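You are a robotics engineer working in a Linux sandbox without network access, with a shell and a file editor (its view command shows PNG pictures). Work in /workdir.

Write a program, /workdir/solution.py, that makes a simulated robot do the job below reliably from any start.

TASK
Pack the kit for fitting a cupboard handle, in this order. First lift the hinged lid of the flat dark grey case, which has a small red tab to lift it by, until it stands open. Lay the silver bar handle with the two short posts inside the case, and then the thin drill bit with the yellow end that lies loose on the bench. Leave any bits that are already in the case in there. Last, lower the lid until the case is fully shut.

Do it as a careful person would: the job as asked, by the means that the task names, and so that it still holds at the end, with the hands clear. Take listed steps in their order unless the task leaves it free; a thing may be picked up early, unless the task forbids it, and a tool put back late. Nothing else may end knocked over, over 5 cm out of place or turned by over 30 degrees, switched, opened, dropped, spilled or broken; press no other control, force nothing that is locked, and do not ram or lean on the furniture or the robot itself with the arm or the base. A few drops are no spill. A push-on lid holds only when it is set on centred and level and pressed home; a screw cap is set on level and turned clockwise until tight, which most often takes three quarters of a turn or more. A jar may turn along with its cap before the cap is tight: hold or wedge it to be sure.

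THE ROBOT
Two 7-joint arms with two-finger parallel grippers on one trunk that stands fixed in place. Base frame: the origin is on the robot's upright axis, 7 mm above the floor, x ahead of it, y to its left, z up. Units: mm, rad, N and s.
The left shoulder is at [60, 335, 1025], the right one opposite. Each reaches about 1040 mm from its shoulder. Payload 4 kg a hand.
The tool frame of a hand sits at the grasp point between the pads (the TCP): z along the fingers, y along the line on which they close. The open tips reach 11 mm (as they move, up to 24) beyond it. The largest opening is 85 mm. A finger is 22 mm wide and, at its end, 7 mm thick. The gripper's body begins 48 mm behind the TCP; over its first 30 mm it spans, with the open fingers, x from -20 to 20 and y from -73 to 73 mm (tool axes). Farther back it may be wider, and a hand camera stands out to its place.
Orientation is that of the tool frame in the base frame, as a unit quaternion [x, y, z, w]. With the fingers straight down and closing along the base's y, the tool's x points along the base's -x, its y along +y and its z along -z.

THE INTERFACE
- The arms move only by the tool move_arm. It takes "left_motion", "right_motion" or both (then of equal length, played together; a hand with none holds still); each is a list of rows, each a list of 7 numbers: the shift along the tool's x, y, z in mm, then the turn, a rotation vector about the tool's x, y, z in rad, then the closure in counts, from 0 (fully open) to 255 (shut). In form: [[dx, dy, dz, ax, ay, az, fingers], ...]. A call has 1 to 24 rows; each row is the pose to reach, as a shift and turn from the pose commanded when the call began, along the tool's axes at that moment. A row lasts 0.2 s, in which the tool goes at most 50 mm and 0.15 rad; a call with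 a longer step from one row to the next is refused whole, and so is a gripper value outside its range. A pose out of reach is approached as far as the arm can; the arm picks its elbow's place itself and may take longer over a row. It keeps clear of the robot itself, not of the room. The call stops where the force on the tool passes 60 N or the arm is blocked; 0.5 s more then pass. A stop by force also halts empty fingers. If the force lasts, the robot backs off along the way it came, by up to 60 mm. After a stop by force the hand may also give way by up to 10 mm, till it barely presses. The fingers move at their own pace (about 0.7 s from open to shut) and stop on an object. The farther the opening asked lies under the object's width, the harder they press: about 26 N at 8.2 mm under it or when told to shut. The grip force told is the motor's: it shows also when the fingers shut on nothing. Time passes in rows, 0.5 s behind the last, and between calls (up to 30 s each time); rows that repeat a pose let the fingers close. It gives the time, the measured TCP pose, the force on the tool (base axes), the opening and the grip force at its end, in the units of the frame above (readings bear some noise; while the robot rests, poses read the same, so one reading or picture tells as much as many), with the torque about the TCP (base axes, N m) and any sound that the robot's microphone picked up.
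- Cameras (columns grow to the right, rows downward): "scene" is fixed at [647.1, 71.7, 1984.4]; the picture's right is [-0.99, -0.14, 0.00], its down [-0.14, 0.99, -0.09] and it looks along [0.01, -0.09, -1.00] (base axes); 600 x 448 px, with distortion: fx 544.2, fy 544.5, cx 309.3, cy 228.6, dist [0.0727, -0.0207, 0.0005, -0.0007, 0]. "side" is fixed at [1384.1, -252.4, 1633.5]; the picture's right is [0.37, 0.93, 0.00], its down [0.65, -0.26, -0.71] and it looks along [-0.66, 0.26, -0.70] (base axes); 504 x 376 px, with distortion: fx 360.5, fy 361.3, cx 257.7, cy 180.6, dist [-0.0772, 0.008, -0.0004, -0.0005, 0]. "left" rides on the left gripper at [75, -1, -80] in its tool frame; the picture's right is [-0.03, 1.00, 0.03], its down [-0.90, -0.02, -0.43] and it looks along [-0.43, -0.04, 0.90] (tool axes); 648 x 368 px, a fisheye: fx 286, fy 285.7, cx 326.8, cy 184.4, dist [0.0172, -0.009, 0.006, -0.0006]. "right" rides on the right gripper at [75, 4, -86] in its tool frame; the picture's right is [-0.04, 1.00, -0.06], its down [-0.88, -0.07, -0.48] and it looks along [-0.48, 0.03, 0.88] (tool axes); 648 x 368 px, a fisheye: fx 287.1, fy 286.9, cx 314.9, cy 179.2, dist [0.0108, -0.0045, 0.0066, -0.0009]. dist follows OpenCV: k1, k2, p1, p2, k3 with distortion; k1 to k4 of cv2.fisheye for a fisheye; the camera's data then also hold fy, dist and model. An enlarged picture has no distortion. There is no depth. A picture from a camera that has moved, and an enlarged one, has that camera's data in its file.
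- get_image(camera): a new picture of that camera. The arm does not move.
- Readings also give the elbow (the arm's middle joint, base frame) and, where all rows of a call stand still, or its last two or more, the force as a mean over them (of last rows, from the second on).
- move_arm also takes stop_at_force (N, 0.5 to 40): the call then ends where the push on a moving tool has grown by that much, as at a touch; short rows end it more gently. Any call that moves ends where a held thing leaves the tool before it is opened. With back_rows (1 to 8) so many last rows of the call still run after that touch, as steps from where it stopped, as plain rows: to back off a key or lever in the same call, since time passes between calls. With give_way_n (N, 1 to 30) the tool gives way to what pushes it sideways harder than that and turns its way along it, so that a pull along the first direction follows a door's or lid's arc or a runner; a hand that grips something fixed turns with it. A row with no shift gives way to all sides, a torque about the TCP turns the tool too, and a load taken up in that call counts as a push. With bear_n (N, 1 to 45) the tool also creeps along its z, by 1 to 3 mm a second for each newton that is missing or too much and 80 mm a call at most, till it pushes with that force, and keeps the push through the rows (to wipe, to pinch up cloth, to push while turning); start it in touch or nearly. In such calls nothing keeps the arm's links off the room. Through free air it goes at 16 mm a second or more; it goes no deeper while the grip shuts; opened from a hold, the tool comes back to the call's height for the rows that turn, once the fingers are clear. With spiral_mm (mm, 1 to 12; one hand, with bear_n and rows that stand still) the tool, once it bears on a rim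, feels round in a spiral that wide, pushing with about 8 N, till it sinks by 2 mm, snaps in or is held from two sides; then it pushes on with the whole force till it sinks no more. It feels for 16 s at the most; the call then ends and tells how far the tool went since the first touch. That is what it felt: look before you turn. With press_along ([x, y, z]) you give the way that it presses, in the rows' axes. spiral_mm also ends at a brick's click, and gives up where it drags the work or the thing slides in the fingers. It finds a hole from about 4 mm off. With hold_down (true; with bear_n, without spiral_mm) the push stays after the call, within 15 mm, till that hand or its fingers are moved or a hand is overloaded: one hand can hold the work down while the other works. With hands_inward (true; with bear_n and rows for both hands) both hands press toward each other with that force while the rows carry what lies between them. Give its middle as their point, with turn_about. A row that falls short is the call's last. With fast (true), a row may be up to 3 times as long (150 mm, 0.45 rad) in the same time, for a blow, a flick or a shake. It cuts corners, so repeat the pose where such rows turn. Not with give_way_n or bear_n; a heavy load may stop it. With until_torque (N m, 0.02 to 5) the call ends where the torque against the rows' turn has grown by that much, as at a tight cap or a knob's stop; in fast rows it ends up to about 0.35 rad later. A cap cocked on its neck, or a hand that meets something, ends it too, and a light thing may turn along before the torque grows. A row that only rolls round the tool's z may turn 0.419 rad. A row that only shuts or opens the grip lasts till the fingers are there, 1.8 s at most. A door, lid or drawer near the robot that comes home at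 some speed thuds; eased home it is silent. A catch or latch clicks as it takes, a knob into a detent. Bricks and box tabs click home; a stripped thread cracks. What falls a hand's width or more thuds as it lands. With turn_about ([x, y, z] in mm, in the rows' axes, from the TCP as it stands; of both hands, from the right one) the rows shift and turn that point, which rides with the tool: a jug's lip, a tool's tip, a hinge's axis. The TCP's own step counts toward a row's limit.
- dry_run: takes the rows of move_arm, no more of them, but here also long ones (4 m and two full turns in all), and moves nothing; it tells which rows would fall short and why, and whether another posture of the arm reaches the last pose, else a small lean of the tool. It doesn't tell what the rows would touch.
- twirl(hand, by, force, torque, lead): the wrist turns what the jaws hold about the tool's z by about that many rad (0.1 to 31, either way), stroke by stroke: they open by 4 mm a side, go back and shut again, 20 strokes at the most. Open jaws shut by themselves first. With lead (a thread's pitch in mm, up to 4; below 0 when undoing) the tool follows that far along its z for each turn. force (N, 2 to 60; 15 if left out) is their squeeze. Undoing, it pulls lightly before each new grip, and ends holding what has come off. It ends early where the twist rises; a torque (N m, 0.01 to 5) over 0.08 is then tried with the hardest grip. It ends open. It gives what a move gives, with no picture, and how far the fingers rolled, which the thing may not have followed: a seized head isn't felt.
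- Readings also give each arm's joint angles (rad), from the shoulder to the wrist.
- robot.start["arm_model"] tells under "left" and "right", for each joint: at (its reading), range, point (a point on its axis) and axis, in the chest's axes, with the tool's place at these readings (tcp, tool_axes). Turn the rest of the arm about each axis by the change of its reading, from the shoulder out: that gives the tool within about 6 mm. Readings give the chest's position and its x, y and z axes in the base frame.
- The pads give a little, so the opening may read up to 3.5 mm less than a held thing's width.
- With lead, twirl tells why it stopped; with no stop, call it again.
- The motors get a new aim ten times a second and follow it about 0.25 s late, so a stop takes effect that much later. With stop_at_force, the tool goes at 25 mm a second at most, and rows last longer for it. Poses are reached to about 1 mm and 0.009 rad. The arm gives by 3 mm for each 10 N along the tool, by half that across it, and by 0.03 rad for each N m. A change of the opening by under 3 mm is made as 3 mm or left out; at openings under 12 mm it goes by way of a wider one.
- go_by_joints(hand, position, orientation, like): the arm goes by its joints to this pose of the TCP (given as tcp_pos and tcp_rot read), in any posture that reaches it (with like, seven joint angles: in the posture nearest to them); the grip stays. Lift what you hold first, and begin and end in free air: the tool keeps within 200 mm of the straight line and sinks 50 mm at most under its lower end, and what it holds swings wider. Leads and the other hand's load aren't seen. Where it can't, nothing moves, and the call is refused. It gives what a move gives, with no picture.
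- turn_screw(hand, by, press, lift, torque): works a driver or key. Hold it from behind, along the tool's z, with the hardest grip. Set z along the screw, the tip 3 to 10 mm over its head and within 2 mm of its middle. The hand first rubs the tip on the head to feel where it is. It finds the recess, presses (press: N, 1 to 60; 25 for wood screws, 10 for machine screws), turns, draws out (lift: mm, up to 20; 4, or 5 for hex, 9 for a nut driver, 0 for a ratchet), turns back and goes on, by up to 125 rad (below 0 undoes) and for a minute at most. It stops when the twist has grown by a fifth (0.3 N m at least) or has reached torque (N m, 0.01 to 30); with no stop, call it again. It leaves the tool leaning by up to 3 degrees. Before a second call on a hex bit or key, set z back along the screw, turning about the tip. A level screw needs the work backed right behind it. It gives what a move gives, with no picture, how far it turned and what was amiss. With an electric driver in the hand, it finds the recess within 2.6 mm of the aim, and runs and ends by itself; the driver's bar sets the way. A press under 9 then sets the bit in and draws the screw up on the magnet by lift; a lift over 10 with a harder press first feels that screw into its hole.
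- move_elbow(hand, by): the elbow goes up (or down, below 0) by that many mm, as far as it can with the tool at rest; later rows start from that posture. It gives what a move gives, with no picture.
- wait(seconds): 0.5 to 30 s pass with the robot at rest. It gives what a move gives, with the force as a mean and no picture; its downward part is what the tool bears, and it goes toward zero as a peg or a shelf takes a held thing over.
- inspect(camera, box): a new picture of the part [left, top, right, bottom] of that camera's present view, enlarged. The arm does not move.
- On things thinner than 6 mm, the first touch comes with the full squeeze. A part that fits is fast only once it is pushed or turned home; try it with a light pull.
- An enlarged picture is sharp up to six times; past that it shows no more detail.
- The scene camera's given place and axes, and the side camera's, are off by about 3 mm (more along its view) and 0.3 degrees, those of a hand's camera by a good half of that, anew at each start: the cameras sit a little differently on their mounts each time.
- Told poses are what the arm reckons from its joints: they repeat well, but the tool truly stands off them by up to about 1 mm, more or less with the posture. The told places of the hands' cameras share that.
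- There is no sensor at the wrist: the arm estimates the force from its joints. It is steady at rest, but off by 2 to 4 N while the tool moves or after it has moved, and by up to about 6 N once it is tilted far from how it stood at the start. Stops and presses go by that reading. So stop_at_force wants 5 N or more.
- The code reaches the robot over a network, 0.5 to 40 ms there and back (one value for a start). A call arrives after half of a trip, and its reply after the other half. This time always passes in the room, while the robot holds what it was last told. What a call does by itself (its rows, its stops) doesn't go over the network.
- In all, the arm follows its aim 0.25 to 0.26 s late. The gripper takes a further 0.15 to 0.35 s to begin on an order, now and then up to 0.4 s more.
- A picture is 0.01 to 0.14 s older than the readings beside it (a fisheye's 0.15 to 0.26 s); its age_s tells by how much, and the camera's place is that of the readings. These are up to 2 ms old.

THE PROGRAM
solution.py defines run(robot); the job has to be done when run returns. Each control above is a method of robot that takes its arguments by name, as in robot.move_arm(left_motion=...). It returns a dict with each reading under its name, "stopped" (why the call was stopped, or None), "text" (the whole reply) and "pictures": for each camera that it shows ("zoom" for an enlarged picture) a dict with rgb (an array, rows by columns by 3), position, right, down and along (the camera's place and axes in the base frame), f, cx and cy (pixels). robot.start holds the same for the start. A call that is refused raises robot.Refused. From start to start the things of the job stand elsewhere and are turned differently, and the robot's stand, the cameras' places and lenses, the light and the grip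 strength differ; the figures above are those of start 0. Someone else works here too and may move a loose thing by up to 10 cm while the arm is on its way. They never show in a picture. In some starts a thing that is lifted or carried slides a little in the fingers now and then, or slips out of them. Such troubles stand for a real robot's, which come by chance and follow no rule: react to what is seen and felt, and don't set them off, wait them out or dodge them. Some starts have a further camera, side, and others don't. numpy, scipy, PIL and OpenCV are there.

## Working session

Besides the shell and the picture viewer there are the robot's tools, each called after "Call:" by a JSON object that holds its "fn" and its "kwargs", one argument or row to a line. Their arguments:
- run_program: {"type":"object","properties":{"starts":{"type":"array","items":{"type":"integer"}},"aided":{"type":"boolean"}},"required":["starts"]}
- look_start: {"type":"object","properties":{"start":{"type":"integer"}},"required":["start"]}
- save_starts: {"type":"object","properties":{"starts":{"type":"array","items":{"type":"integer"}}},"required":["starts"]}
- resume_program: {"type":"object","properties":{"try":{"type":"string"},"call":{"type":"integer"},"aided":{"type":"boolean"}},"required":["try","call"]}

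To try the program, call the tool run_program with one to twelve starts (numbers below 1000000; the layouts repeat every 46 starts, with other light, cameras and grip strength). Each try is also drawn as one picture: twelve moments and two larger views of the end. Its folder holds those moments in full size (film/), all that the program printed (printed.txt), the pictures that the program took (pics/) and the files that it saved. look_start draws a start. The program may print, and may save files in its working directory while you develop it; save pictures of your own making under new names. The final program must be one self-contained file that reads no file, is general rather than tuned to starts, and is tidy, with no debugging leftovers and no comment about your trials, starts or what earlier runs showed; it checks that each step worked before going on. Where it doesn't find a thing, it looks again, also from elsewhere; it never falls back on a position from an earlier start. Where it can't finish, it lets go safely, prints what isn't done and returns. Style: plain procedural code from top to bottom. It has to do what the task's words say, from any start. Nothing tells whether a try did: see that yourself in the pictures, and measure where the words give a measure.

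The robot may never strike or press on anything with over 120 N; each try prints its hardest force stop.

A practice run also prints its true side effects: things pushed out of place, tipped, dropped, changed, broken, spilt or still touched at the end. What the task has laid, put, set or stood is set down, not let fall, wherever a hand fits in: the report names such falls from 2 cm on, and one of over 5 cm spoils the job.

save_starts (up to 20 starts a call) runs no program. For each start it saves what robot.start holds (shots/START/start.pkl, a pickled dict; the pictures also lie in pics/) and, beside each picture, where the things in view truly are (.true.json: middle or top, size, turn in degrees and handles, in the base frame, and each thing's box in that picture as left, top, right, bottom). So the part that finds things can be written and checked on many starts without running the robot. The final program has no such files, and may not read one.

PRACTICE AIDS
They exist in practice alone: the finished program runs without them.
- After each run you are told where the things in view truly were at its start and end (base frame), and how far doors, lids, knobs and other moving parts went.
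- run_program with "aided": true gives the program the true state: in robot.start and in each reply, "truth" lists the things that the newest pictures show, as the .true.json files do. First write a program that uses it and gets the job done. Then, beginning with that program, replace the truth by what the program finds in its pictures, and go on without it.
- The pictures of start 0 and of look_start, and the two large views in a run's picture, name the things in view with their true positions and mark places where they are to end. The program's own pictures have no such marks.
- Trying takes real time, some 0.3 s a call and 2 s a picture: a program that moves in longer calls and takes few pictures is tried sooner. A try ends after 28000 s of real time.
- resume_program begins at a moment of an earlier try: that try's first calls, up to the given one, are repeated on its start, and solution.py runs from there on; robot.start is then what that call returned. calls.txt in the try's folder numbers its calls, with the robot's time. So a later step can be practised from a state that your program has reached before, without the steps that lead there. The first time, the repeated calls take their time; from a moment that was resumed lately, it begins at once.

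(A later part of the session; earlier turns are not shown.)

Call:
{"fn": "run_program", "kwargs": {
  "starts": [44,2,14],
  "aided": true
}}

```text
start 44: the program crashed; ended at 32 s after 9 calls; force stops 0; side effects: none; picture: runs/015_start44/film.png
truly, at the start (base frame, mm): bit case lid middle [592.0, 284.0, 891.0], turned to -0.0 degrees (shut 0.0, open 100.0); bar handle middle [781.0, -37.0, 857.0], turned 178.0 degrees; bit case top [592.0, 286.0, 855.0], turned 8.0 degrees; drill bit middle [599.0, -98.0, 859.0], turned -8.0 degrees
truly, at the end (base frame, mm): bit case lid middle [592.0, 284.0, 891.0], turned to -0.0 degrees (shut 0.0, open 100.0); bar handle middle [781.0, -37.0, 857.0], turned 178.0 degrees; bit case top [592.0, 286.0, 855.0], turned 8.0 degrees; drill bit middle [599.0, -98.0, 859.0], turned -8.0 degrees; bit case middle [592.0, 286.0, 869.0], turned 8.0 degrees
truly, parts that move: bit case lid turns from 0 (shut) to 100 (open) degrees: -0 at the start, -0 to -0 on the way, -0 at the end
Traceback (most recent call last):
  File "solution.py", line 1153, in run
    _D.update({"n": 0, "truth": {}, "step": "", "calls": 0, "all": []}); _take(robot.start); _run(robot)
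                                                                                             ~~~~^^^^^^^
  File "solution.py", line 1087, in run
    if not step(job):
           ~~~~^^^^^
  File "solution.py", line 969, in open_lid
    if not take_tab(job, hand, plan["pinch"]):
           ~~~~~~~~^^^^^^^^^^^^^^^^^^^^^^^^^^
  File "solution.py", line 1144, in g
    t = _time.time(); r = f(job, *a, **k)
                          ~^^^^^^^^^^^^^^
  File "solution.py", line 862, in take_tab
    if not check_case(job, hand):
           ~~~~~~~~~~^^^^^^^^^^^
  File "solution.py", line 1144, in g
    t = _time.time(); r = f(job, *a, **k)
                          ~^^^^^^^^^^^^^^
  File "solution.py", line 827, in check_case
    picture, before = photo(job, hand), job["case"]
                      ~~~~~^^^^^^^^^^^
  File "solution.py", line 684, in photo
    return call(job, "get_image", camera=camera)["pictures"][camera]
           ~~~~^^^^^^^^^^^^^^^^^^^^^^^^^^^^^^^^^
  File "solution.py", line 1134, in call
    log('  PIC', _D["n"], a, 'true case', _tcase() is not None and _tcase() * [1, 1, 1, 57.3], 'lid', T.get('bit case lid', {}).get('now'), [(t['name'][:5], t['centre'], t['yaw'], t['tilt']) for t in r.get('truth') or [] if t['name'] in ('bar handle', 'drill bit')])
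                                          ~~~~~~^^
  File "solution.py", line 1103, in _tcase
    c = np.array(C['top']); f = c - np.array(L['pivot']); y0 = np.arctan2(f[1], f[0]); y = np.radians(C['yaw'] + 90)
                 ~^^^^^^^
KeyError: 'top'

start 2: the program crashed; ended at 39 s after 9 calls; force stops 0; side effects: none; picture: runs/015_start2/film.png
truly, at the start (base frame, mm): bit case lid middle [770.0, 91.0, 886.0], turned to -0.0 degrees (shut 0.0, open 100.0); bar handle middle [867.0, -223.0, 852.0], turned -168.0 degrees; bit case top [770.0, 92.0, 850.0], turned 21.0 degrees; drill bit middle [596.0, -131.0, 854.0], turned -156.0 degrees
truly, at the end (base frame, mm): bit case lid middle [770.0, 91.0, 886.0], turned to -0.0 degrees (shut 0.0, open 100.0); bar handle middle [867.0, -223.0, 852.0], turned -168.0 degrees; bit case top [770.0, 92.0, 850.0], turned 21.0 degrees; drill bit middle [596.0, -131.0, 854.0], turned -156.0 degrees; bit case middle [770.0, 92.0, 864.0], turned 21.0 degrees; try square middle [937.0, 328.0, 852.0], turned -19.0 degrees
truly, parts that move: bit case lid turns from 0 (shut) to 100 (open) degrees: -0 at the start, -0 to -0 on the way, -0 at the end
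Traceback (most recent call last):
  File "solution.py", line 1153, in run
    _D.update({"n": 0, "truth": {}, "step": "", "calls": 0, "all": []}); _take(robot.start); _run(robot)
                                                                                             ~~~~^^^^^^^
  File "solution.py", line 1087, in run
    if not step(job):
           ~~~~^^^^^
  File "solution.py", line 965, in open_lid
    if not bring_case_near(job):
           ~~~~~~~~~~~~~~~^^^^^
  File "solution.py", line 915, in bring_case_near
    slide_case(job, plan)
    ~~~~~~~~~~^^^^^^^^^^^
  File "solution.py", line 1144, in g
    t = _time.time(); r = f(job, *a, **k)
                          ~^^^^^^^^^^^^^^
  File "solution.py", line 881, in slide_case
    if not take_tab(job, hand, plan["pinch"]):
           ~~~~~~~~^^^^^^^^^^^^^^^^^^^^^^^^^^
  File "solution.py", line 1144, in g
    t = _time.time(); r = f(job, *a, **k)
                          ~^^^^^^^^^^^^^^
  File "solution.py", line 862, in take_tab
    if not check_case(job, hand):
           ~~~~~~~~~~^^^^^^^^^^^
  File "solution.py", line 1144, in g
    t = _time.time(); r = f(job, *a, **k)
                          ~^^^^^^^^^^^^^^
  File "solution.py", line 827, in check_case
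    picture, before = photo(job, hand), job["case"]
                      ~~~~~^^^^^^^^^^^
  File "solution.py", line 684, in photo
    return call(job, "get_image", camera=camera)["pictures"][camera]
           ~~~~^^^^^^^^^^^^^^^^^^^^^^^^^^^^^^^^^
  File "solution.py", line 1134, in call
    log('  PIC', _D["n"], a, 'true case', _tcase() is not None and _tcase() * [1, 1, 1, 57.3], 'lid', T.get('bit case lid', {}).get('now'), [(t['name'][:5], t['centre'], t['yaw'], t['tilt']) for t in r.get('truth') or [] if t['name'] in ('bar handle', 'drill bit')])
                                          ~~~~~~^^
  File "solution.py", line 1103, in _tcase
    c = np.array(C['top']); f = c - np.array(L['pivot']); y0 = np.arctan2(f[1], f[0]); y = np.radians(C['yaw'] + 90)
                 ~^^^^^^^
KeyError: 'top'

start 14: the program crashed; ended at 44 s after 13 calls; force stops 0; side effects: bit case was pushed out of place; picture: runs/015_start14/film.png
truly, at the start (base frame, mm): bit case lid middle [875.0, 324.0, 890.0], turned to -0.0 degrees (shut 0.0, open 100.0); bar handle middle [910.0, -60.0, 856.0], turned 146.0 degrees; bit case top [875.0, 325.0, 854.0], turned -9.0 degrees; drill bit middle [656.0, 90.0, 858.0], turned -165.0 degrees
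truly, at the end (base frame, mm): bit case lid middle [732.0, 284.0, 890.0], turned to -0.0 degrees (shut 0.0, open 100.0); bar handle middle [910.0, -60.0, 856.0], turned 146.0 degrees; bit case top [732.0, 285.0, 854.0], turned -9.0 degrees; drill bit middle [656.0, 90.0, 858.0], turned -165.0 degrees; bit case middle [732.0, 285.0, 868.0], turned -9.0 degrees; try square middle [880.0, 586.0, 856.0], turned 49.0 degrees
truly, parts that move: bit case lid turns from 0 (shut) to 100 (open) degrees: -0 at the start, -0 to -0 on the way, -0 at the end
Traceback (most recent call last):
  File "solution.py", line 1153, in run
    _D.update({"n": 0, "truth": {}, "step": "", "calls": 0, "all": []}); _take(robot.start); _run(robot)
                                                                                             ~~~~^^^^^^^
  File "solution.py", line 1087, in run
    if not step(job):
           ~~~~^^^^^
  File "solution.py", line 965, in open_lid
    if not bring_case_near(job):
           ~~~~~~~~~~~~~~~^^^^^
  File "solution.py", line 924, in bring_case_near
    check_case(job, plan["hand"])
    ~~~~~~~~~~^^^^^^^^^^^^^^^^^^^
  File "solution.py", line 1144, in g
    t = _time.time(); r = f(job, *a, **k)
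                          ~^^^^^^^^^^^^^^
  File "solution.py", line 827, in check_case
    picture, before = photo(job, hand), job["case"]
                      ~~~~~^^^^^^^^^^^
  File "solution.py", line 684, in photo
    return call(job, "get_image", camera=camera)["pictures"][camera]
           ~~~~^^^^^^^^^^^^^^^^^^^^^^^^^^^^^^^^^
  File "solution.py", line 1134, in call
    log('  PIC', _D["n"], a, 'true case', _tcase() is not None and _tcase() * [1, 1, 1, 57.3], 'lid', T.get('bit case lid', {}).get('now'), [(t['name'][:5], t['centre'], t['yaw'], t['tilt']) for t in r.get('truth') or [] if t['name'] in ('bar handle', 'drill bit')])
                                          ~~~~~~^^
  File "solution.py", line 1103, in _tcase
    c = np.array(C['top']); f = c - np.array(L['pivot']); y0 = np.arctan2(f[1], f[0]); y = np.radians(C['yaw'] + 90)
                 ~^^^^^^^
KeyError: 'top'
```

```bash
cd /workdir && ls -la . src dev && wc -l src/*.py dev/*.py && cat dev/build.sh dev/tail.py dev/aid.py dev/lib.py dev/pj.py
```

```text
.:
total 88
drwxr-xr-x  8 agent agent  4096 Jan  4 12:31 .
drwxr-xr-x 22 root  root   4096 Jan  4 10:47 ..
drwxr-xr-x  2 agent agent  4096 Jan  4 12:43 dev
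drwxr-xr-x  2 agent agent  4096 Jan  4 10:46 pics
drwxr-xr-x 37 agent agent  4096 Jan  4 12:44 runs
drwxr-xr-x 62 agent agent  4096 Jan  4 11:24 shots
-rw-r--r--  1 agent agent 55654 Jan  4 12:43 solution.py
drwxr-xr-x  2 agent agent  4096 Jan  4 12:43 src
drwxr-xr-x  3 agent agent  4096 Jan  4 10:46 start0

dev:
total 5108
drwxr-xr-x 2 agent agent    4096 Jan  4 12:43 .
drwxr-xr-x 8 agent agent    4096 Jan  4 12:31 ..
-rw-r--r-- 1 agent agent     280 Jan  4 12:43 aid.py
-rw-r--r-- 1 agent agent    3856 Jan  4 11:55 base.py
-rwxr-xr-x 1 agent agent     145 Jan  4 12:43 build.sh
-rw-r--r-- 1 agent agent    2152 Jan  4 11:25 e1.py
-rw-r--r-- 1 agent agent     856 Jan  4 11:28 e2.py
-rw-r--r-- 1 agent agent    1506 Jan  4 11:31 e3.py
-rw-r--r-- 1 agent agent    1591 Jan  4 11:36 e4.py
-rw-r--r-- 1 agent agent    1687 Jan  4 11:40 e5.py
-rw-r--r-- 1 agent agent    1718 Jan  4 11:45 e6.py
-rw-r--r-- 1 agent agent    1830 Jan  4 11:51 e7.py
-rw-r--r-- 1 agent agent    3387 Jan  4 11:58 e8.py
-rw-r--r-- 1 agent agent    3898 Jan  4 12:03 e9.py
-rw-r--r-- 1 agent agent     555 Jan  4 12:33 lib.py
-rw-r--r-- 1 agent agent 2923303 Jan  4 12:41 m0.png
-rw-r--r-- 1 agent agent 2210255 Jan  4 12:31 m1.png
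-rw-r--r-- 1 agent agent     650 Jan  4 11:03 mont.py
-rw-r--r-- 1 agent agent    1758 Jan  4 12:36 pj.py
-rw-r--r-- 1 agent agent    1077 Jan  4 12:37 pw.py
-rw-r--r-- 1 agent agent     862 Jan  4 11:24 summ.py
-rw-r--r-- 1 agent agent     417 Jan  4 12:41 t.py
-rw-r--r-- 1 agent agent    4180 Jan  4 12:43 tail.py
-rw-r--r-- 1 agent agent    1554 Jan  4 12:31 v0.py

src:
total 80
drwxr-xr-x 2 agent agent  4096 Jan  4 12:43 .
drwxr-xr-x 8 agent agent  4096 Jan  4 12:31 ..
-rw-r--r-- 1 agent agent  1431 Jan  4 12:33 a_head.py
-rw-r--r-- 1 agent agent  5146 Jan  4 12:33 b_see.py
-rw-r--r-- 1 agent agent  2808 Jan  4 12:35 c_map.py
-rw-r--r-- 1 agent agent  1444 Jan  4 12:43 d_things.py
-rw-r--r-- 1 agent agent  4220 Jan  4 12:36 e_arm.py
-rw-r--r-- 1 agent agent 18347 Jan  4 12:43 f_plan.py
-rw-r--r-- 1 agent agent  5237 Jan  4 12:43 g_move.py
-rw-r--r-- 1 agent agent 12561 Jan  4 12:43 h_job.py
   51 src/a_head.py
  103 src/b_see.py
   58 src/c_map.py
   29 src/d_things.py
   90 src/e_arm.py
  342 src/f_plan.py
  122 src/g_move.py
  296 src/h_job.py
    7 dev/aid.py
   70 dev/base.py
   35 dev/e1.py
   18 dev/e2.py
   29 dev/e3.py
   30 dev/e4.py
   36 dev/e5.py
   37 dev/e6.py
   35 dev/e7.py
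   54 dev/e8.py
   60 dev/e9.py
   10 dev/lib.py
   11 dev/mont.py
   27 dev/pj.py
   19 dev/pw.py
   17 dev/summ.py
    8 dev/t.py
   62 dev/tail.py
   29 dev/v0.py
 1685 total
#!/bin/bash
cd /workdir; cat src/[a-y]_*.py "$@" > solution.py; python3 -c "import ast;ast.parse(open('solution.py').read())"; wc -l solution.py

# ---- development instrumentation
import pickle as _pk, time as _time
np.set_printoptions(precision=1, suppress=True, linewidth=220)
_D = {"n": 0, "truth": {}, "step": "", "calls": 0}
def log(*a):
    if a and a[0] == '=== STEP': _D["step"] = a[1]
    with open('log.txt', 'a') as f: print(*a, file=f)
def _tcase():
    T = _D["truth"]; C = T.get('bit case'); L = T.get('bit case lid')
    if not C or not L: return None
    c = np.array(C['top']); f = c - np.array(L['pivot']); y0 = np.arctan2(f[1], f[0]); y = np.radians(C['yaw'] + 90)
    if abs(wrap(y - y0)) > 1.5: y = wrap(y + np.pi)
    return np.array([c[0], c[1], c[2] - 4, y])
def _tthing(name, things=None):
    things = things or _D["all"]
    if name == 'handle':
        t = [t for t in things if t['name'] == 'bar handle']
        if not t: return None
        t = t[0]; p = np.array([*t['centre'][:2], t['foot_top_z'][0], np.radians(t['yaw'])]); p[:3] = to_base(p, [0, -(t['size'][1] - t['size'][2]) / 2, 0]); return p
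    t = [t for t in things if t['name'] == 'drill bit']
    if not t: return None
    c = _tcase()
    t = max(t, key=lambda t: off_case(c, np.array(t['centre']))); p = np.array([*t['centre'][:2], t['foot_top_z'][0], np.radians(t['yaw'])]); p[:3] = to_base(p, [-43, 0, 0]); return p
def _take(reply):
    if reply.get('truth') and reply.get('pictures'):
        _D["all"] = reply['truth']; _D["truth"].update({t['name']: t for t in reply['truth']})
_call = call
def call(job, control, **a):
    if not _D["calls"]: _D["t0"] = _time.time()
    _D["calls"] += 1
    hs = [a['hand']] if 'hand' in a else [h for h in HANDS if h + '_motion' in a]
    try: r = _call(job, control, **a)
    except job["robot"].Refused as e:
        log('  REFUSED', control, hs, e); raise
    _take(r)
    notes = [l for l in r['text'].split('\n') if l and not l.startswith(('left_', 'right_', 'chest', 'time', 'left joints', 'right joints'))]
    if r.get('pictures'):
        _D["n"] += 1
        for c, p in r['pictures'].items():
            _pk.dump({'picture': p, 'truth': r.get('truth'), 'step': _D["step"], 'camera': c, 'case': job.get('case'), 'kit': dict(job['kit']), 'lid': job['lid'], 'opening': dict(job['opening'])}, open('view%02d.pkl' % _D["n"], 'wb'))
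        T = _D["truth"]
        log('  PIC', _D["n"], a, 'true case', _tcase() is not None and _tcase() * [1, 1, 1, 57.3], 'lid', T.get('bit case lid', {}).get('now'), [(t['name'][:5], t['centre'], t['yaw'], t['tilt']) for t in r.get('truth') or [] if t['name'] in ('bar handle', 'drill bit')])
    for h in hs:
        extra = {k: v for k, v in a.items() if k in ('stop_at_force', 'bear_n')}
        q = posture_now(job, h)
        if control == 'go_by_joints': extra = {'dq': round(float(abs(reading(job, h, 'joint angles') - a['like']).max()), 2)}
        log('  %d %s %s n%d t%.0f' % (_D["calls"], control[:4], h[0], len(a.get(h + '_motion', [])), r['time_s']), reading(job, h, 'tcp_pos'), 'F', reading(job, h, 'force'), 'w', r[h + '_opening'], r[h + '_finger_force'], 'q', q, extra or '', notes or '')
    return r
def _wrapf(name):
    f = globals()[name]
    def g(job, *a, **k):
        t = _time.time(); r = f(job, *a, **k)
        if name.startswith('plan'):
            log(name, [x for x in a if isinstance(x, str)], r and {k: (round(float(v), 2) if np.ndim(v) == 0 and not isinstance(v, str) else v if isinstance(v, str) else (v[-1] * [1, 1, 1, 57.3] if k == 'way' else v * [1, 1, 1, 57.3] if k == 'goal' else np.round(np.reshape(v, (-1, 4, 4))[0, :3, 2], 2).tolist())) for k, v in r.items()}, '%.1fs' % (_time.time() - t))
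        else: log(name, [x for x in a if isinstance(x, str)], '->', r if not isinstance(r, dict) else '', 'case', job['case'] * [1, 1, 1, 57.3] if job.get('case') is not None else None, 'real %.0f' % (_time.time() - _D.get('t0', t)))
        return r
    globals()[name] = g
for _n in ('plan_work_place', 'plan_transfer', 'plan_draw', 'check_case', 'feel_height', 'take_tab', 'slide_case', 'release_catch', 'survey', 'draw_along', 'put_case_back', 'look_into_case'): _wrapf(_n)
_run = run
def run(robot):
    _D.update({"n": 0, "truth": {}, "step": "", "calls": 0, "all": []}); _take(robot.start); _run(robot)
def find_thing(job, name, picture, near, radius):
    p = _tthing(name)
    if p is None or (name=='bit' and off_case(_tcase(), p[:3])<0):
        photo(job,'side'); p = _tthing(name)
    return p
def fit_open_case(job, picture):
    c = _tcase(); c[2] = job['case'][2]; return c
import glob,pickle,sys,time,json
sys.path.insert(0,'/workdir/dev')
from mont import mont
from summ import truth
for _f in sorted(glob.glob('/workdir/src/[a-y]_*.py')): exec(compile(open(_f).read(),_f,'exec'))
def start(s): return pickle.load(open(f'/workdir/shots/{s}/start.pkl','rb'))
def true_case(T):
    L=T['bit case lid']; c=np.array(L['centre']); t=np.array(L['handles'][0]); p=np.array(L['pivot']); f=unit((t-p)*[1,1,0]); 
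    return np.array([c[0],c[1],c[2]-40,np.arctan2(f[1],f[0])])
np.set_printoptions(precision=2,suppress=True,linewidth=200)
from lib import *
import lib
lib.CARRY_HEIGHT=48.
def mkjob(s):
    d=start(s); T=truth(s); case=true_case(T); P=d['pictures']
    top,free=bare_bench([P[c] for c in ('scene','left','right')],case)
    job={'case':case,'kit':{}}
    pts=map_points(case[2]); kit=np.full(MAP_SHAPE,999.)
    for n,k in (('bar handle','handle'),('drill bit','bit')):
        t=T[n]; p=np.array([*t['centre'][:2],case[2],np.radians(t['yaw'])]); job['kit'][k]=p
        h=np.array(t['size'][:2])/2
        kit=np.minimum(kit,box_distance(to_own(p,pts)[...,:2],-h,h))
    job['to kit']=np.maximum(kit,0)
    job['to clutter']=ndimage.distance_transform_edt(~(top&~free&(kit>25)))*CELL
    job['to edge']=ndimage.distance_transform_edt(ndimage.binary_dilation(top,iterations=6))*CELL
    job['sector']={h:max((1 if h=='left' else -1)*np.arctan2(p[1]-SHOULDER[h][1],p[0]-60) for p in [d[h+'_tcp_pos'],case,*job['kit'].values()]) for h in HANDS}
    return job,d
if __name__=='__main__':
  for s in range(46):
    job,d=mkjob(s); out=[]
    q=np.array(d['left_joint angles'])*JOINT_SIGNS['left']; q2=np.array(d['right_joint angles'])*JOINT_SIGNS['right']
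    if s<2: print(arm_places('left',q)[2],d['left_tcp_pos'],arm_places('right',q2)[2],d['right_tcp_pos'],q2,posture_for('right',arm_places('right',q2)[2]))
    for bm in (0,20,40):
        lib.BRACE_MAX=bm
        p=plan_lid(job,job['case']); out.append(p and (p['hand'],round(float(p['cost']),1)))
    p=plan_slide(job,job['case'][None])
    print(s,job['case'][:2],int(np.degrees(job['case'][3])),out,'pack',packing_cost(job,job['case'][None]),'hold',p and (p['hand'],round(float(p['cost']),1)),[[ (lambda c:round(float(c.min()),1) if len(c) else None)(pick_options(job,h,k)[1]) for h in HANDS] for k in job['kit'].values()])
```

```bash
cd /workdir && cat src/a_head.py src/b_see.py src/c_map.py src/d_things.py
```

```text
import cv2
import numpy as np
from scipy import ndimage
from scipy.spatial.transform import Rotation

UP = np.array([0.0, 0.0, 1.0])
HANDS = ("left", "right")
OTHER = {"left": "right", "right": "left"}

# A pose on the bench is (x, y, bench height, yaw). The case's own x runs from its middle to its tab.
CASE_FRONT, CASE_END, CASE_RIM, CASE_TOP = 80.0, 130.0, 36.0, 44.0
CASE_WALL, CASE_FLOOR = 8.0, 4.0
TAB_LENGTH, TAB_WIDTH = 20.0, 50.0


# ---------------------------------------------------------------- geometry

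def unit(v):
    return v / np.linalg.norm(v, axis=-1, keepdims=True)


def wrap(angle):
    return (angle + np.pi) % (2 * np.pi) - np.pi


def spin(axis, angle):
    """Rotation matrices about the coordinate axis 0, 1 or 2, one for each angle."""
    i, j = (axis + 1) % 3, (axis + 2) % 3
    m = np.zeros(np.shape(angle) + (3, 3))
    m[..., axis, axis] = 1
    m[..., i, i] = m[..., j, j] = np.cos(angle)
    m[..., j, i] = np.sin(angle)
    m[..., i, j] = -np.sin(angle)
    return m


def apply(matrix, vector):
    return np.einsum("...ij,...j->...i", matrix, np.asarray(vector, float))


def to_base(pose, points):
    return pose[..., :3] + apply(spin(2, pose[..., 3]), points)


def to_own(pose, points):
    return apply(spin(2, -pose[..., 3]), points - pose[..., :3])


def combinations(*choices):
    return np.stack(np.meshgrid(*choices, indexing="ij"), -1).reshape(-1, len(choices)).astype(float)


# ---------------------------------------------------------------- seeing

def project(picture, points):
    d = points - np.asarray(picture["position"])
    x, y, z = d @ picture["right"], d @ picture["down"], d @ picture["along"]
    k = list(picture.get("dist", [])) + [0.0] * 5
    if picture.get("model") == "fisheye":
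        r = np.hypot(x, y) + 1e-9
        t = np.minimum(np.arctan2(r, z), 1.5)
        gain = t * (1 + k[0] * t**2 + k[1] * t**4 + k[2] * t**6 + k[3] * t**8) / r
        a, b = x * gain, y * gain
    else:
        z = np.maximum(z, 0.75 * np.hypot(x, y) + 1e-6)
        x, y = x / z, y / z
        rr = x * x + y * y
        gain = 1 + k[0] * rr + k[1] * rr**2 + k[4] * rr**3
        a = x * gain + 2 * k[2] * x * y + k[3] * (rr + 2 * x * x)
        b = y * gain + 2 * k[3] * x * y + k[2] * (rr + 2 * y * y)
    return np.stack([picture["cx"] + picture["f"] * a, picture["cy"] + picture.get("fy", picture["f"]) * b], -1)


def sample(picture, layer, points):
    """The values of a one-channel image at the places where these points show; NaN outside."""
    uv = project(picture, points)
    return ndimage.map_coordinates(layer, [uv[..., 1], uv[..., 0]], order=1, cval=np.nan)


def redness(rgb):
    return (rgb[..., 0] - 2 * rgb[..., 1] + rgb[..., 2]) / (rgb.mean(-1) + 30)


def case_outline():
    """Points on the edges of the shut case and its tab: x, y, outward x, outward y, foot height, is tab."""
    rows = [(-CASE_FRONT, y, -1, 0, 0, 0) for y in np.linspace(-110, 110, 12)]
    for s in (-1, 1):
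        rows += [(CASE_FRONT, s * y, 1, 0, 0, 0) for y in np.linspace(45, 115, 9)]
        rows += [(x, s * CASE_END, 0, s, 0, 0) for x in np.linspace(-60, 60, 7)]
        rows += [(CASE_FRONT + x, s * TAB_WIDTH / 2, 0, s, CASE_RIM, 1) for x in np.linspace(4, 16, 7)]
    for y in np.linspace(-19, 19, 7):
        rows += [(CASE_FRONT + TAB_LENGTH, y, 1, 0, CASE_RIM, 1), (CASE_FRONT, y, -1, 0, CASE_TOP, 1)]
    return np.array(rows)


def case_contrast(picture, poses, width):
    """For each pose, how well dark lies inside the case's outline and red inside the tab's (each up to 1)."""
    outline = case_outline()
    on_tab = outline[:, 5] > 0
    per_mm = picture["f"] / np.linalg.norm(poses[0, :3] - picture["position"])
    width = max(width, 1.2 / per_mm)
    rgb = cv2.GaussianBlur(picture["rgb"].astype(np.float32), (0, 0), 0.5 * width * per_mm)
    edge = to_base(poses[:, None], outline[:, :3] * [1, 1, 0])
    outward = apply(spin(2, poses[:, None, 3]), outline[:, 2:5] * [1, 1, 0])
    wall_shows = ((picture["position"] - edge) * outward).sum(-1) > 0
    edge[..., 2] += np.where(wall_shows, outline[:, 4], CASE_TOP)
    darkness = (rgb[..., 2] - 2 * rgb[..., 0]) / 130
    result = []
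    for layer, part in ((darkness, ~on_tab), (redness(rgb) / 0.45, on_tab)):
        step = (sample(picture, layer, (edge - width * outward)[:, part])
                - sample(picture, layer, (edge + width * outward)[:, part]))
        result.append(np.tanh(np.nan_to_num(step)).mean(1))
    return np.array(result)


def fit_case(pictures, pose, widths, free_height):
    """Slide the outline to its best match, from coarse to fine."""
    random = np.random.default_rng(0)
    ray = pose[:3] - pictures[0]["position"]
    for width in widths:
        for spread in (width, 0.5 * width, 0.25 * width):
            shifts = random.normal(size=(120, 4)) * spread * [1, 1, 0, 0.008]
            shifts[:, :3] += random.normal(size=(120, 1)) * spread * 2 * free_height * ray / ray[2]
            poses = pose + np.vstack([np.zeros(4), shifts, -shifts])
            score = sum(case_contrast(p, poses, width).sum(0) for p in pictures)
            pose = poses[np.argsort(-score)[:6]].mean(0)
    return pose


def case_match(picture, pose):
    return case_contrast(picture, pose[None], 5).min()


def search_case(picture, heights):
    """Try every red patch as the tab, with the case at every side of it; None if nothing fits."""
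    red = redness(cv2.GaussianBlur(picture["rgb"].astype(np.float32), (0, 0), 1))
    spots = combinations(np.arange(1300, 100, -4), np.arange(-1200, 1200, 4), [np.median(heights) + CASE_TOP])
    level = np.nan_to_num(sample(picture, red, spots)).reshape(300, 600)
    level = ndimage.gaussian_filter(level, 2.5) - ndimage.gaussian_filter(level, 9)
    peaks = np.flatnonzero((level == ndimage.maximum_filter(level, 15)) & (level > 0.06))
    camera = np.asarray(picture["position"])
    best, best_match = None, 0.3
    for peak in peaks[np.argsort(-level.flat[peaks])][:5]:
        poses = combinations([0], [0], heights, np.radians(np.arange(0, 360, 5)))
        ray = spots[peak] - camera
        tabs = camera + ray * (poses[:, 2:3] + CASE_TOP - camera[2]) / ray[2]
        poses[:, :2] = (tabs - to_base(poses, [CASE_FRONT + TAB_LENGTH / 2, 0, 0]))[:, :2]
        score = case_contrast(picture, poses, 9)
        if score[0].max() > 0.2:
            pose = fit_case([picture], poses[score.sum(0).argmax()], (8, 4), len(heights) > 1)
            if case_match(picture, pose) > best_match:
                best, best_match = pose, case_match(picture, pose)
    return best


CELL, MAP_CORNER, MAP_SHAPE = 5.0, np.array([0.0, -1300.0]), (280, 520)


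def map_points(height):
    cells = np.stack(np.indices(MAP_SHAPE), -1) * CELL + MAP_CORNER
    return np.dstack([cells, np.full(MAP_SHAPE, height)])


def read_map(layer, points):
    cell = np.clip(np.rint((points[..., :2] - MAP_CORNER) / CELL).astype(int), 0, np.subtract(MAP_SHAPE, 1))
    return layer[cell[..., 0], cell[..., 1]]


def box_distance(points, low, high):
    gap = np.maximum(np.subtract(low, points), np.subtract(points, high))
    return np.linalg.norm(np.maximum(gap, 0), axis=-1) + np.minimum(gap.max(-1), 0)


def off_case(case, points):
    return box_distance(to_own(case, points)[..., :2], [-CASE_FRONT, -CASE_END], [CASE_FRONT, CASE_END])


def top_view(picture, points):
    uv = project(picture, points).astype(np.float32)
    return cv2.remap(picture["rgb"], uv, None, cv2.INTER_LINEAR)


def bare_bench(pictures, case):
    """Two maps on which the cameras agree: the bench top, and its part that bears nothing but the case."""
    points = map_points(case[2])
    away = off_case(case, points)
    strange, edge, count = np.zeros((3,) + MAP_SHAPE)
    for picture in pictures:
        rgb = cv2.GaussianBlur(top_view(picture, points).astype(np.float32), (0, 0), 0.8) + 10
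        tone = np.log(np.dstack([rgb.sum(-1), rgb[..., 0] / rgb[..., 1], rgb[..., 0] / rgb[..., 2]]))
        tone /= [0.2, 0.07, 0.17]
        ring = tone[(away > 30) & (away < 220) & (rgb.sum(-1) > 250)]
        if len(ring) < 300:
            continue
        wood = np.median(ring[ring[:, 0] >= np.percentile(ring[:, 0], 25)], 0)
        grain = np.cov(ring[np.linalg.norm(ring - wood, axis=1) < 1.3].T)
        lit = ndimage.binary_erosion(tone[..., 0] > wood[0] - 5.5, iterations=4)
        tone = (tone - wood) @ np.linalg.cholesky(np.linalg.inv(np.eye(3) + 12 * grain))
        ray = picture["position"] - points
        shows = lit & (np.minimum(away, off_case(case, points + ray * CASE_TOP / ray[..., 2:])) > 24)
        strange += shows * np.minimum(np.linalg.norm(tone, axis=-1), 2.2)
        edge += shows * np.minimum(np.linalg.norm(np.dstack(np.gradient(tone, axis=(0, 1))), axis=-1), 0.5)
        count += shows
    parts, _ = ndimage.label(ndimage.binary_opening((strange < count) & (edge < 0.24 * count), np.ones((4, 4))))
    bare = parts == np.bincount(parts[(parts > 0) & (away < 200)]).argmax()
    top = np.zeros(MAP_SHAPE, np.uint8)
    cv2.fillConvexPoly(top, cv2.convexHull(np.argwhere(bare)[:, ::-1].astype(np.int32)), 1)
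    at_tab = np.linalg.norm(points - to_base(case, [CASE_FRONT, 0, 0]), axis=-1) < 60
    at_case = at_tab | (away < np.where(count > 0, 28, 80))
    covered = ndimage.binary_opening((strange >= 1.3 * count) & ~at_case, np.ones((3, 3)))
    return top > 0, (top > 0) & ~covered


THINGS = {
    "handle": {"width": 12.0, "body": np.vstack([combinations(np.linspace(-92, 92, 19), [-6, 6], [0]),
                                                combinations([-76, -60, 60, 76], [14, 24, 34], [0])])},
    "bit": {"width": 16.0, "body": np.vstack([combinations(np.linspace(-17, 17, 5), [-8, 0, 8], [0]),
                                              combinations(np.linspace(25, 103, 10), [0], [0])])},
}


def kit_distance(job, but=None):
    """A map of the distance to the things that are still to be packed."""
    points = map_points(0)[..., :2]
    distance = np.full(MAP_SHAPE, 1000.0)
    for name, pose in job["kit"].items():
        if name != but:
            for spot in to_base(pose, THINGS[name]["body"]):
                distance = np.minimum(distance, np.linalg.norm(points - spot[:2], axis=-1))
    return distance


def case_contents(picture, case):
    """A map of the case's floor in 2 mm cells, from 0 where it is bare to 1 where something lies."""
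    x, y = CASE_FRONT - CASE_WALL, CASE_END - CASE_WALL
    cells = combinations(np.arange(-x, x + 1, 2), np.arange(-y, y + 1, 2), [CASE_FLOOR + 8])
    view = top_view(picture, to_base(case, cells).reshape(int(x) + 1, -1, 3)).astype(np.float32)
    floor = np.median(view, (0, 1))
    stands_out = np.maximum(view - floor, 0).max(-1) / (floor.mean() + 30)
    return ndimage.gaussian_filter(ndimage.maximum_filter(np.clip(stands_out - 0.15, 0, 1), 3), 1)
```

```bash
cd /workdir && cat src/e_arm.py src/g_move.py
```

```text
# ---------------------------------------------------------------- arm model
# A tool pose is a 4 x 4 matrix. A posture is seven joint angles, counted alike for both arms.

UPPER_ARM, FOREARM, WRIST_TO_TCP = 420.8, 314.3, 309.5
JOINT_SIGNS = {"left": np.array([-1, 1, 1, 1, 1, 1, 1]), "right": np.array([1, 1, -1, 1, -1, 1, -1])}
SHOULDER = {"left": np.array([60.0, 330.0, 1025.0]), "right": np.array([60.0, -330.0, 1025.0])}
FINGER_HALF_WIDTH = 11.0


def tool_pose(rotation, position):
    shape = np.broadcast_shapes(rotation.shape[:-2], position.shape[:-1])
    pose = np.zeros(shape + (4, 4))
    pose[..., :3, :3], pose[..., :3, 3], pose[..., 3, 3] = rotation, position, 1
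    return pose


def tool_at(pose, grasp):
    """The tool pose that has this grasp on a thing with this pose."""
    return tool_pose(spin(2, pose[..., 3]), pose[..., :3]) @ grasp


def shifted(tool, by):
    return tool_pose(tool[..., :3, :3], tool[..., :3, 3] + by)


def drawn_back(tool, by):
    return shifted(tool, -by * tool[..., :3, 2])


def tip_reach(opening):
    return np.interp(opening, [0, 20, 35, 50, 70, 85], [24, 24, 23, 21, 16.5, 11])


def posture_for(hand, tool):
    """The elbow-up posture for a tool pose; a stretched one where the pose is too far."""
    wrist = drawn_back(tool, WRIST_TO_TCP)[..., :3, 3] - SHOULDER[hand]
    bearing = np.arctan2(wrist[..., 1], wrist[..., 0])
    elbow = np.arccos(np.clip(((wrist**2).sum(-1) - UPPER_ARM**2 - FOREARM**2) / (2 * UPPER_ARM * FOREARM), -1, 1))
    lean = (np.arctan2(np.hypot(wrist[..., 0], wrist[..., 1]), wrist[..., 2])
            - np.arctan2(FOREARM * np.sin(elbow), UPPER_ARM + FOREARM * np.cos(elbow)))
    m = spin(1, -lean - elbow) @ spin(2, -bearing) @ tool[..., :3, :3]
    twist, bend = np.arctan2(m[..., 1, 2], m[..., 0, 2]), np.arccos(np.clip(m[..., 2, 2], -1, 1))
    roll = np.arctan2(-m[..., 2, 1], m[..., 2, 0])
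    return np.stack([bearing, lean, 0 * lean, elbow, twist, bend, roll], -1)


def arm_places(hand, posture):
    """The elbow, the wrist and the tool pose of a posture."""
    q = np.moveaxis(posture, -1, 0)
    upper = spin(2, q[0]) @ spin(1, q[1])
    lower = upper @ spin(2, q[2]) @ spin(1, q[3])
    rotation = lower @ spin(2, q[4]) @ spin(1, q[5]) @ spin(2, q[6] + np.pi)
    elbow = SHOULDER[hand] + UPPER_ARM * upper[..., 2]
    wrist = elbow + FOREARM * lower[..., 2]
    return elbow, wrist, tool_pose(rotation, wrist + WRIST_TO_TCP * rotation[..., 2])


def ease(job, hand, tool):
    """How far (rad) a tool pose keeps from the arm's limits and from the unseen room beside the work."""
    bearing, _, _, elbow, twist, bend, roll = np.moveaxis(posture_for(hand, tool), -1, 0)
    outward = bearing if hand == "left" else -bearing
    return np.min([job["sector"][hand] + 0.3 - outward, elbow - 0.3, 2.45 - elbow,
                   2.7 - abs(twist), bend - 0.3, 2.0 - bend, 2.85 - abs(roll)], 0)


def hand_balls(tool, opening):
    """Balls (x, y, z, radius) that cover the hand, less its finger pads."""
    balls = [(0, 0, -72, 34), (0, 0, -112, 42), (0, 0, -152, 48), (0, 0, -205, 48), (0, 0, -255, 48),
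             (0, 0, -WRIST_TO_TCP, 58), (-35, 0, -98, 29), (80, 0, -98, 28), (50, 0, -112, 24)]
    for s in (-1, 1):
        balls += [(0, s * (opening / 2 + 12), tip_reach(opening) - 46, 20), (0, s * (opening / 4 + 28), -46, 21),
                  (0, s * 47, -70, 24), (55, s * 25, -148, 30)]
    balls = np.array(balls)
    centres = balls[:, :3] @ np.swapaxes(tool[..., :3, :3], -1, -2) + tool[..., None, :3, 3]
    return np.concatenate([centres, np.broadcast_to(balls[:, 3:], centres.shape[:-1] + (1,))], -1)


def arm_balls(hand, posture, opening):
    elbow, wrist, tool = arm_places(hand, posture)
    centres = np.stack([elbow + (end - elbow) * t for end in (wrist, SHOULDER[hand]) for t in (0.2, 0.4, 0.6, 0.8)]
                       + [elbow], -2)
    links = np.concatenate([centres, np.full(centres.shape[:-1] + (1,), 68.0)], -1)
    return np.concatenate([hand_balls(tool, opening), links], -2)


def ball_gap(these, those):
    apart = np.linalg.norm(these[..., :, None, :3] - those[..., None, :, :3], axis=-1)
    return (apart - these[..., :, None, 3] - those[..., None, :, 3]).min((-1, -2))


# ---------------------------------------------------------------- moving

def call(job, control, **arguments):
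    reply = getattr(job["robot"], control)(**arguments)
    job["reading"].update(reply)
    return reply


def photo(job, camera):
    return call(job, "get_image", camera=camera)["pictures"][camera]


def reading(job, hand, name):
    return np.array(job["reading"][f"{hand}_{name}"], float)


def tool_now(job, hand):
    return tool_pose(Rotation.from_quat(reading(job, hand, "tcp_rot")).as_matrix(), reading(job, hand, "tcp_pos"))


def posture_now(job, hand):
    return JOINT_SIGNS[hand] * reading(job, hand, "joint angles")


def motion_row(job, hand, start, tool):
    change = np.linalg.inv(start) @ tool
    closure = round(3 * (85 - job["opening"][hand]))
    return np.r_[change[:3, 3], Rotation.from_matrix(change[:3, :3]).as_rotvec(), closure].tolist()


def move(job, hand, tools, step=25.0, **options):
    """Move in straight lines through these tool poses; False if the robot stopped on the way."""
    path = [tool_now(job, hand)]
    for tool in tools:
        last = path[-1]
        shift, turn = tool[:3, 3] - last[:3, 3], Rotation.from_matrix(last[:3, :3].T @ tool[:3, :3]).as_rotvec()
        count = int(max(np.linalg.norm(shift), 220 * np.linalg.norm(turn)) / step) + 1
        path += [tool_pose(last[:3, :3] @ Rotation.from_rotvec(turn * t).as_matrix(), last[:3, 3] + shift * t)
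                 for t in np.linspace(0, 1, count + 1)[1:]]
    for first in range(1, len(path), 24):
        rows = [motion_row(job, hand, path[first - 1], tool) for tool in path[first:first + 24]]
        if call(job, "move_arm", **{f"{hand}_motion": rows}, **options)["stopped"]:
            return False
    return True


def nudge(job, shifts, count=1):
    """Shift the aims of one hand or both, together."""
    motions = {}
    for hand, shift in shifts.items():
        tool = tool_now(job, hand)
        motions[f"{hand}_motion"] = [motion_row(job, hand, tool, shifted(tool, shift * t))
                                     for t in np.linspace(0, 1, count + 1)[1:]]
    return not call(job, "move_arm", **motions)["stopped"]


def grip(job, hand, opening):
    """Ask for an opening; gives the one that the fingers reached."""
    if opening != job["opening"][hand]:
        job["opening"][hand] = opening
        nudge(job, {hand: np.zeros(3)})
    return reading(job, hand, "opening")


def swing_joints(job, hand, goal, splits=3):
    """Go to a posture by the joints, in shorter stages where the robot refuses a long one."""
    tool = arm_places(hand, goal)[2]
    try:
        return not call(job, "go_by_joints", hand=hand, position=tool[:3, 3].tolist(),
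                        orientation=Rotation.from_matrix(tool[:3, :3]).as_quat().tolist(),
                        like=(JOINT_SIGNS[hand] * goal).tolist())["stopped"]
    except job["robot"].Refused:
        if not splits:
            return move(job, hand, [tool])
    middle = (posture_now(job, hand) + goal) / 2
    return swing_joints(job, hand, middle, splits - 1) and swing_joints(job, hand, goal, splits - 1)


def fly(job, hand, goal):
    """Take an empty hand through free air to a posture, raising the arm as far as that needs."""
    start = posture_now(job, hand)
    other = arm_balls(OTHER[hand], posture_now(job, OTHER[hand]), 60)
    opening = job["opening"][hand]
    routes = []
    for first, last in combinations([0, 0.15, 0.35, 0.6], [0, 0.15, 0.35, 0.6]):
        raised = [q - by * np.eye(7)[1] for q, by in ((start, first), (goal, last)) if by and q[1] - by > -0.3]
        stops = [start, *raised, goal]
        path = np.vstack([np.linspace(a, b, 25) for a, b in zip(stops, stops[1:])])
        tools = arm_places(hand, path)[2]
        tips = np.stack([tools @ [0, s * (opening / 2 + 5), 10, 1] for s in (-1, 1)], 1) * [1, 1, 1, 16]
        balls = np.concatenate([arm_balls(hand, path, opening), tips], 1)
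        gap = np.min([case_gap(balls, job["case"], job["lid"]), bench_gap(job, balls), ball_gap(balls, other)], 0)
        from_ends = np.linalg.norm(tools[:, None, :3, 3] - tools[[0, -1], :3, 3], axis=-1)
        wanted = np.minimum((gap[[0, -1]] - 5 + 0.1 * from_ends).min(1), 40)
        routes.append({"cost": max((wanted - gap).max(), 0) + 3 * len(raised) + 5 * (first + last), "stops": stops[1:]})
    return all(swing_joints(job, hand, stop) for stop in cheapest(routes)["stops"])


def park(job, hand):
    """Fold an arm up beside its shoulder, clear of the work."""
    if hand in job["out"]:
        fly(job, hand, np.array([job["rest"][hand], -0.2, 0, 1.65, 0, 1.65, 0]))
        job["out"].discard(hand)


def reach_out(job, hand, tool, opening, alone=True):
    if alone:
        park(job, OTHER[hand])
    job["out"].add(hand)
    arrived = fly(job, hand, posture_for(hand, tool))
    grip(job, hand, opening)
    return arrived


def touch_down(job, hand, tool, above, below):
    """Lower the tool onto something near this pose; gives how far over the pose it touched, or None."""
    move(job, hand, [shifted(tool, above * UP)], step=15)
    if move(job, hand, [shifted(tool, -below * UP)], step=3, stop_at_force=7):
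        return None
    return tool_now(job, hand)[2, 3] - tool[2, 3]
```

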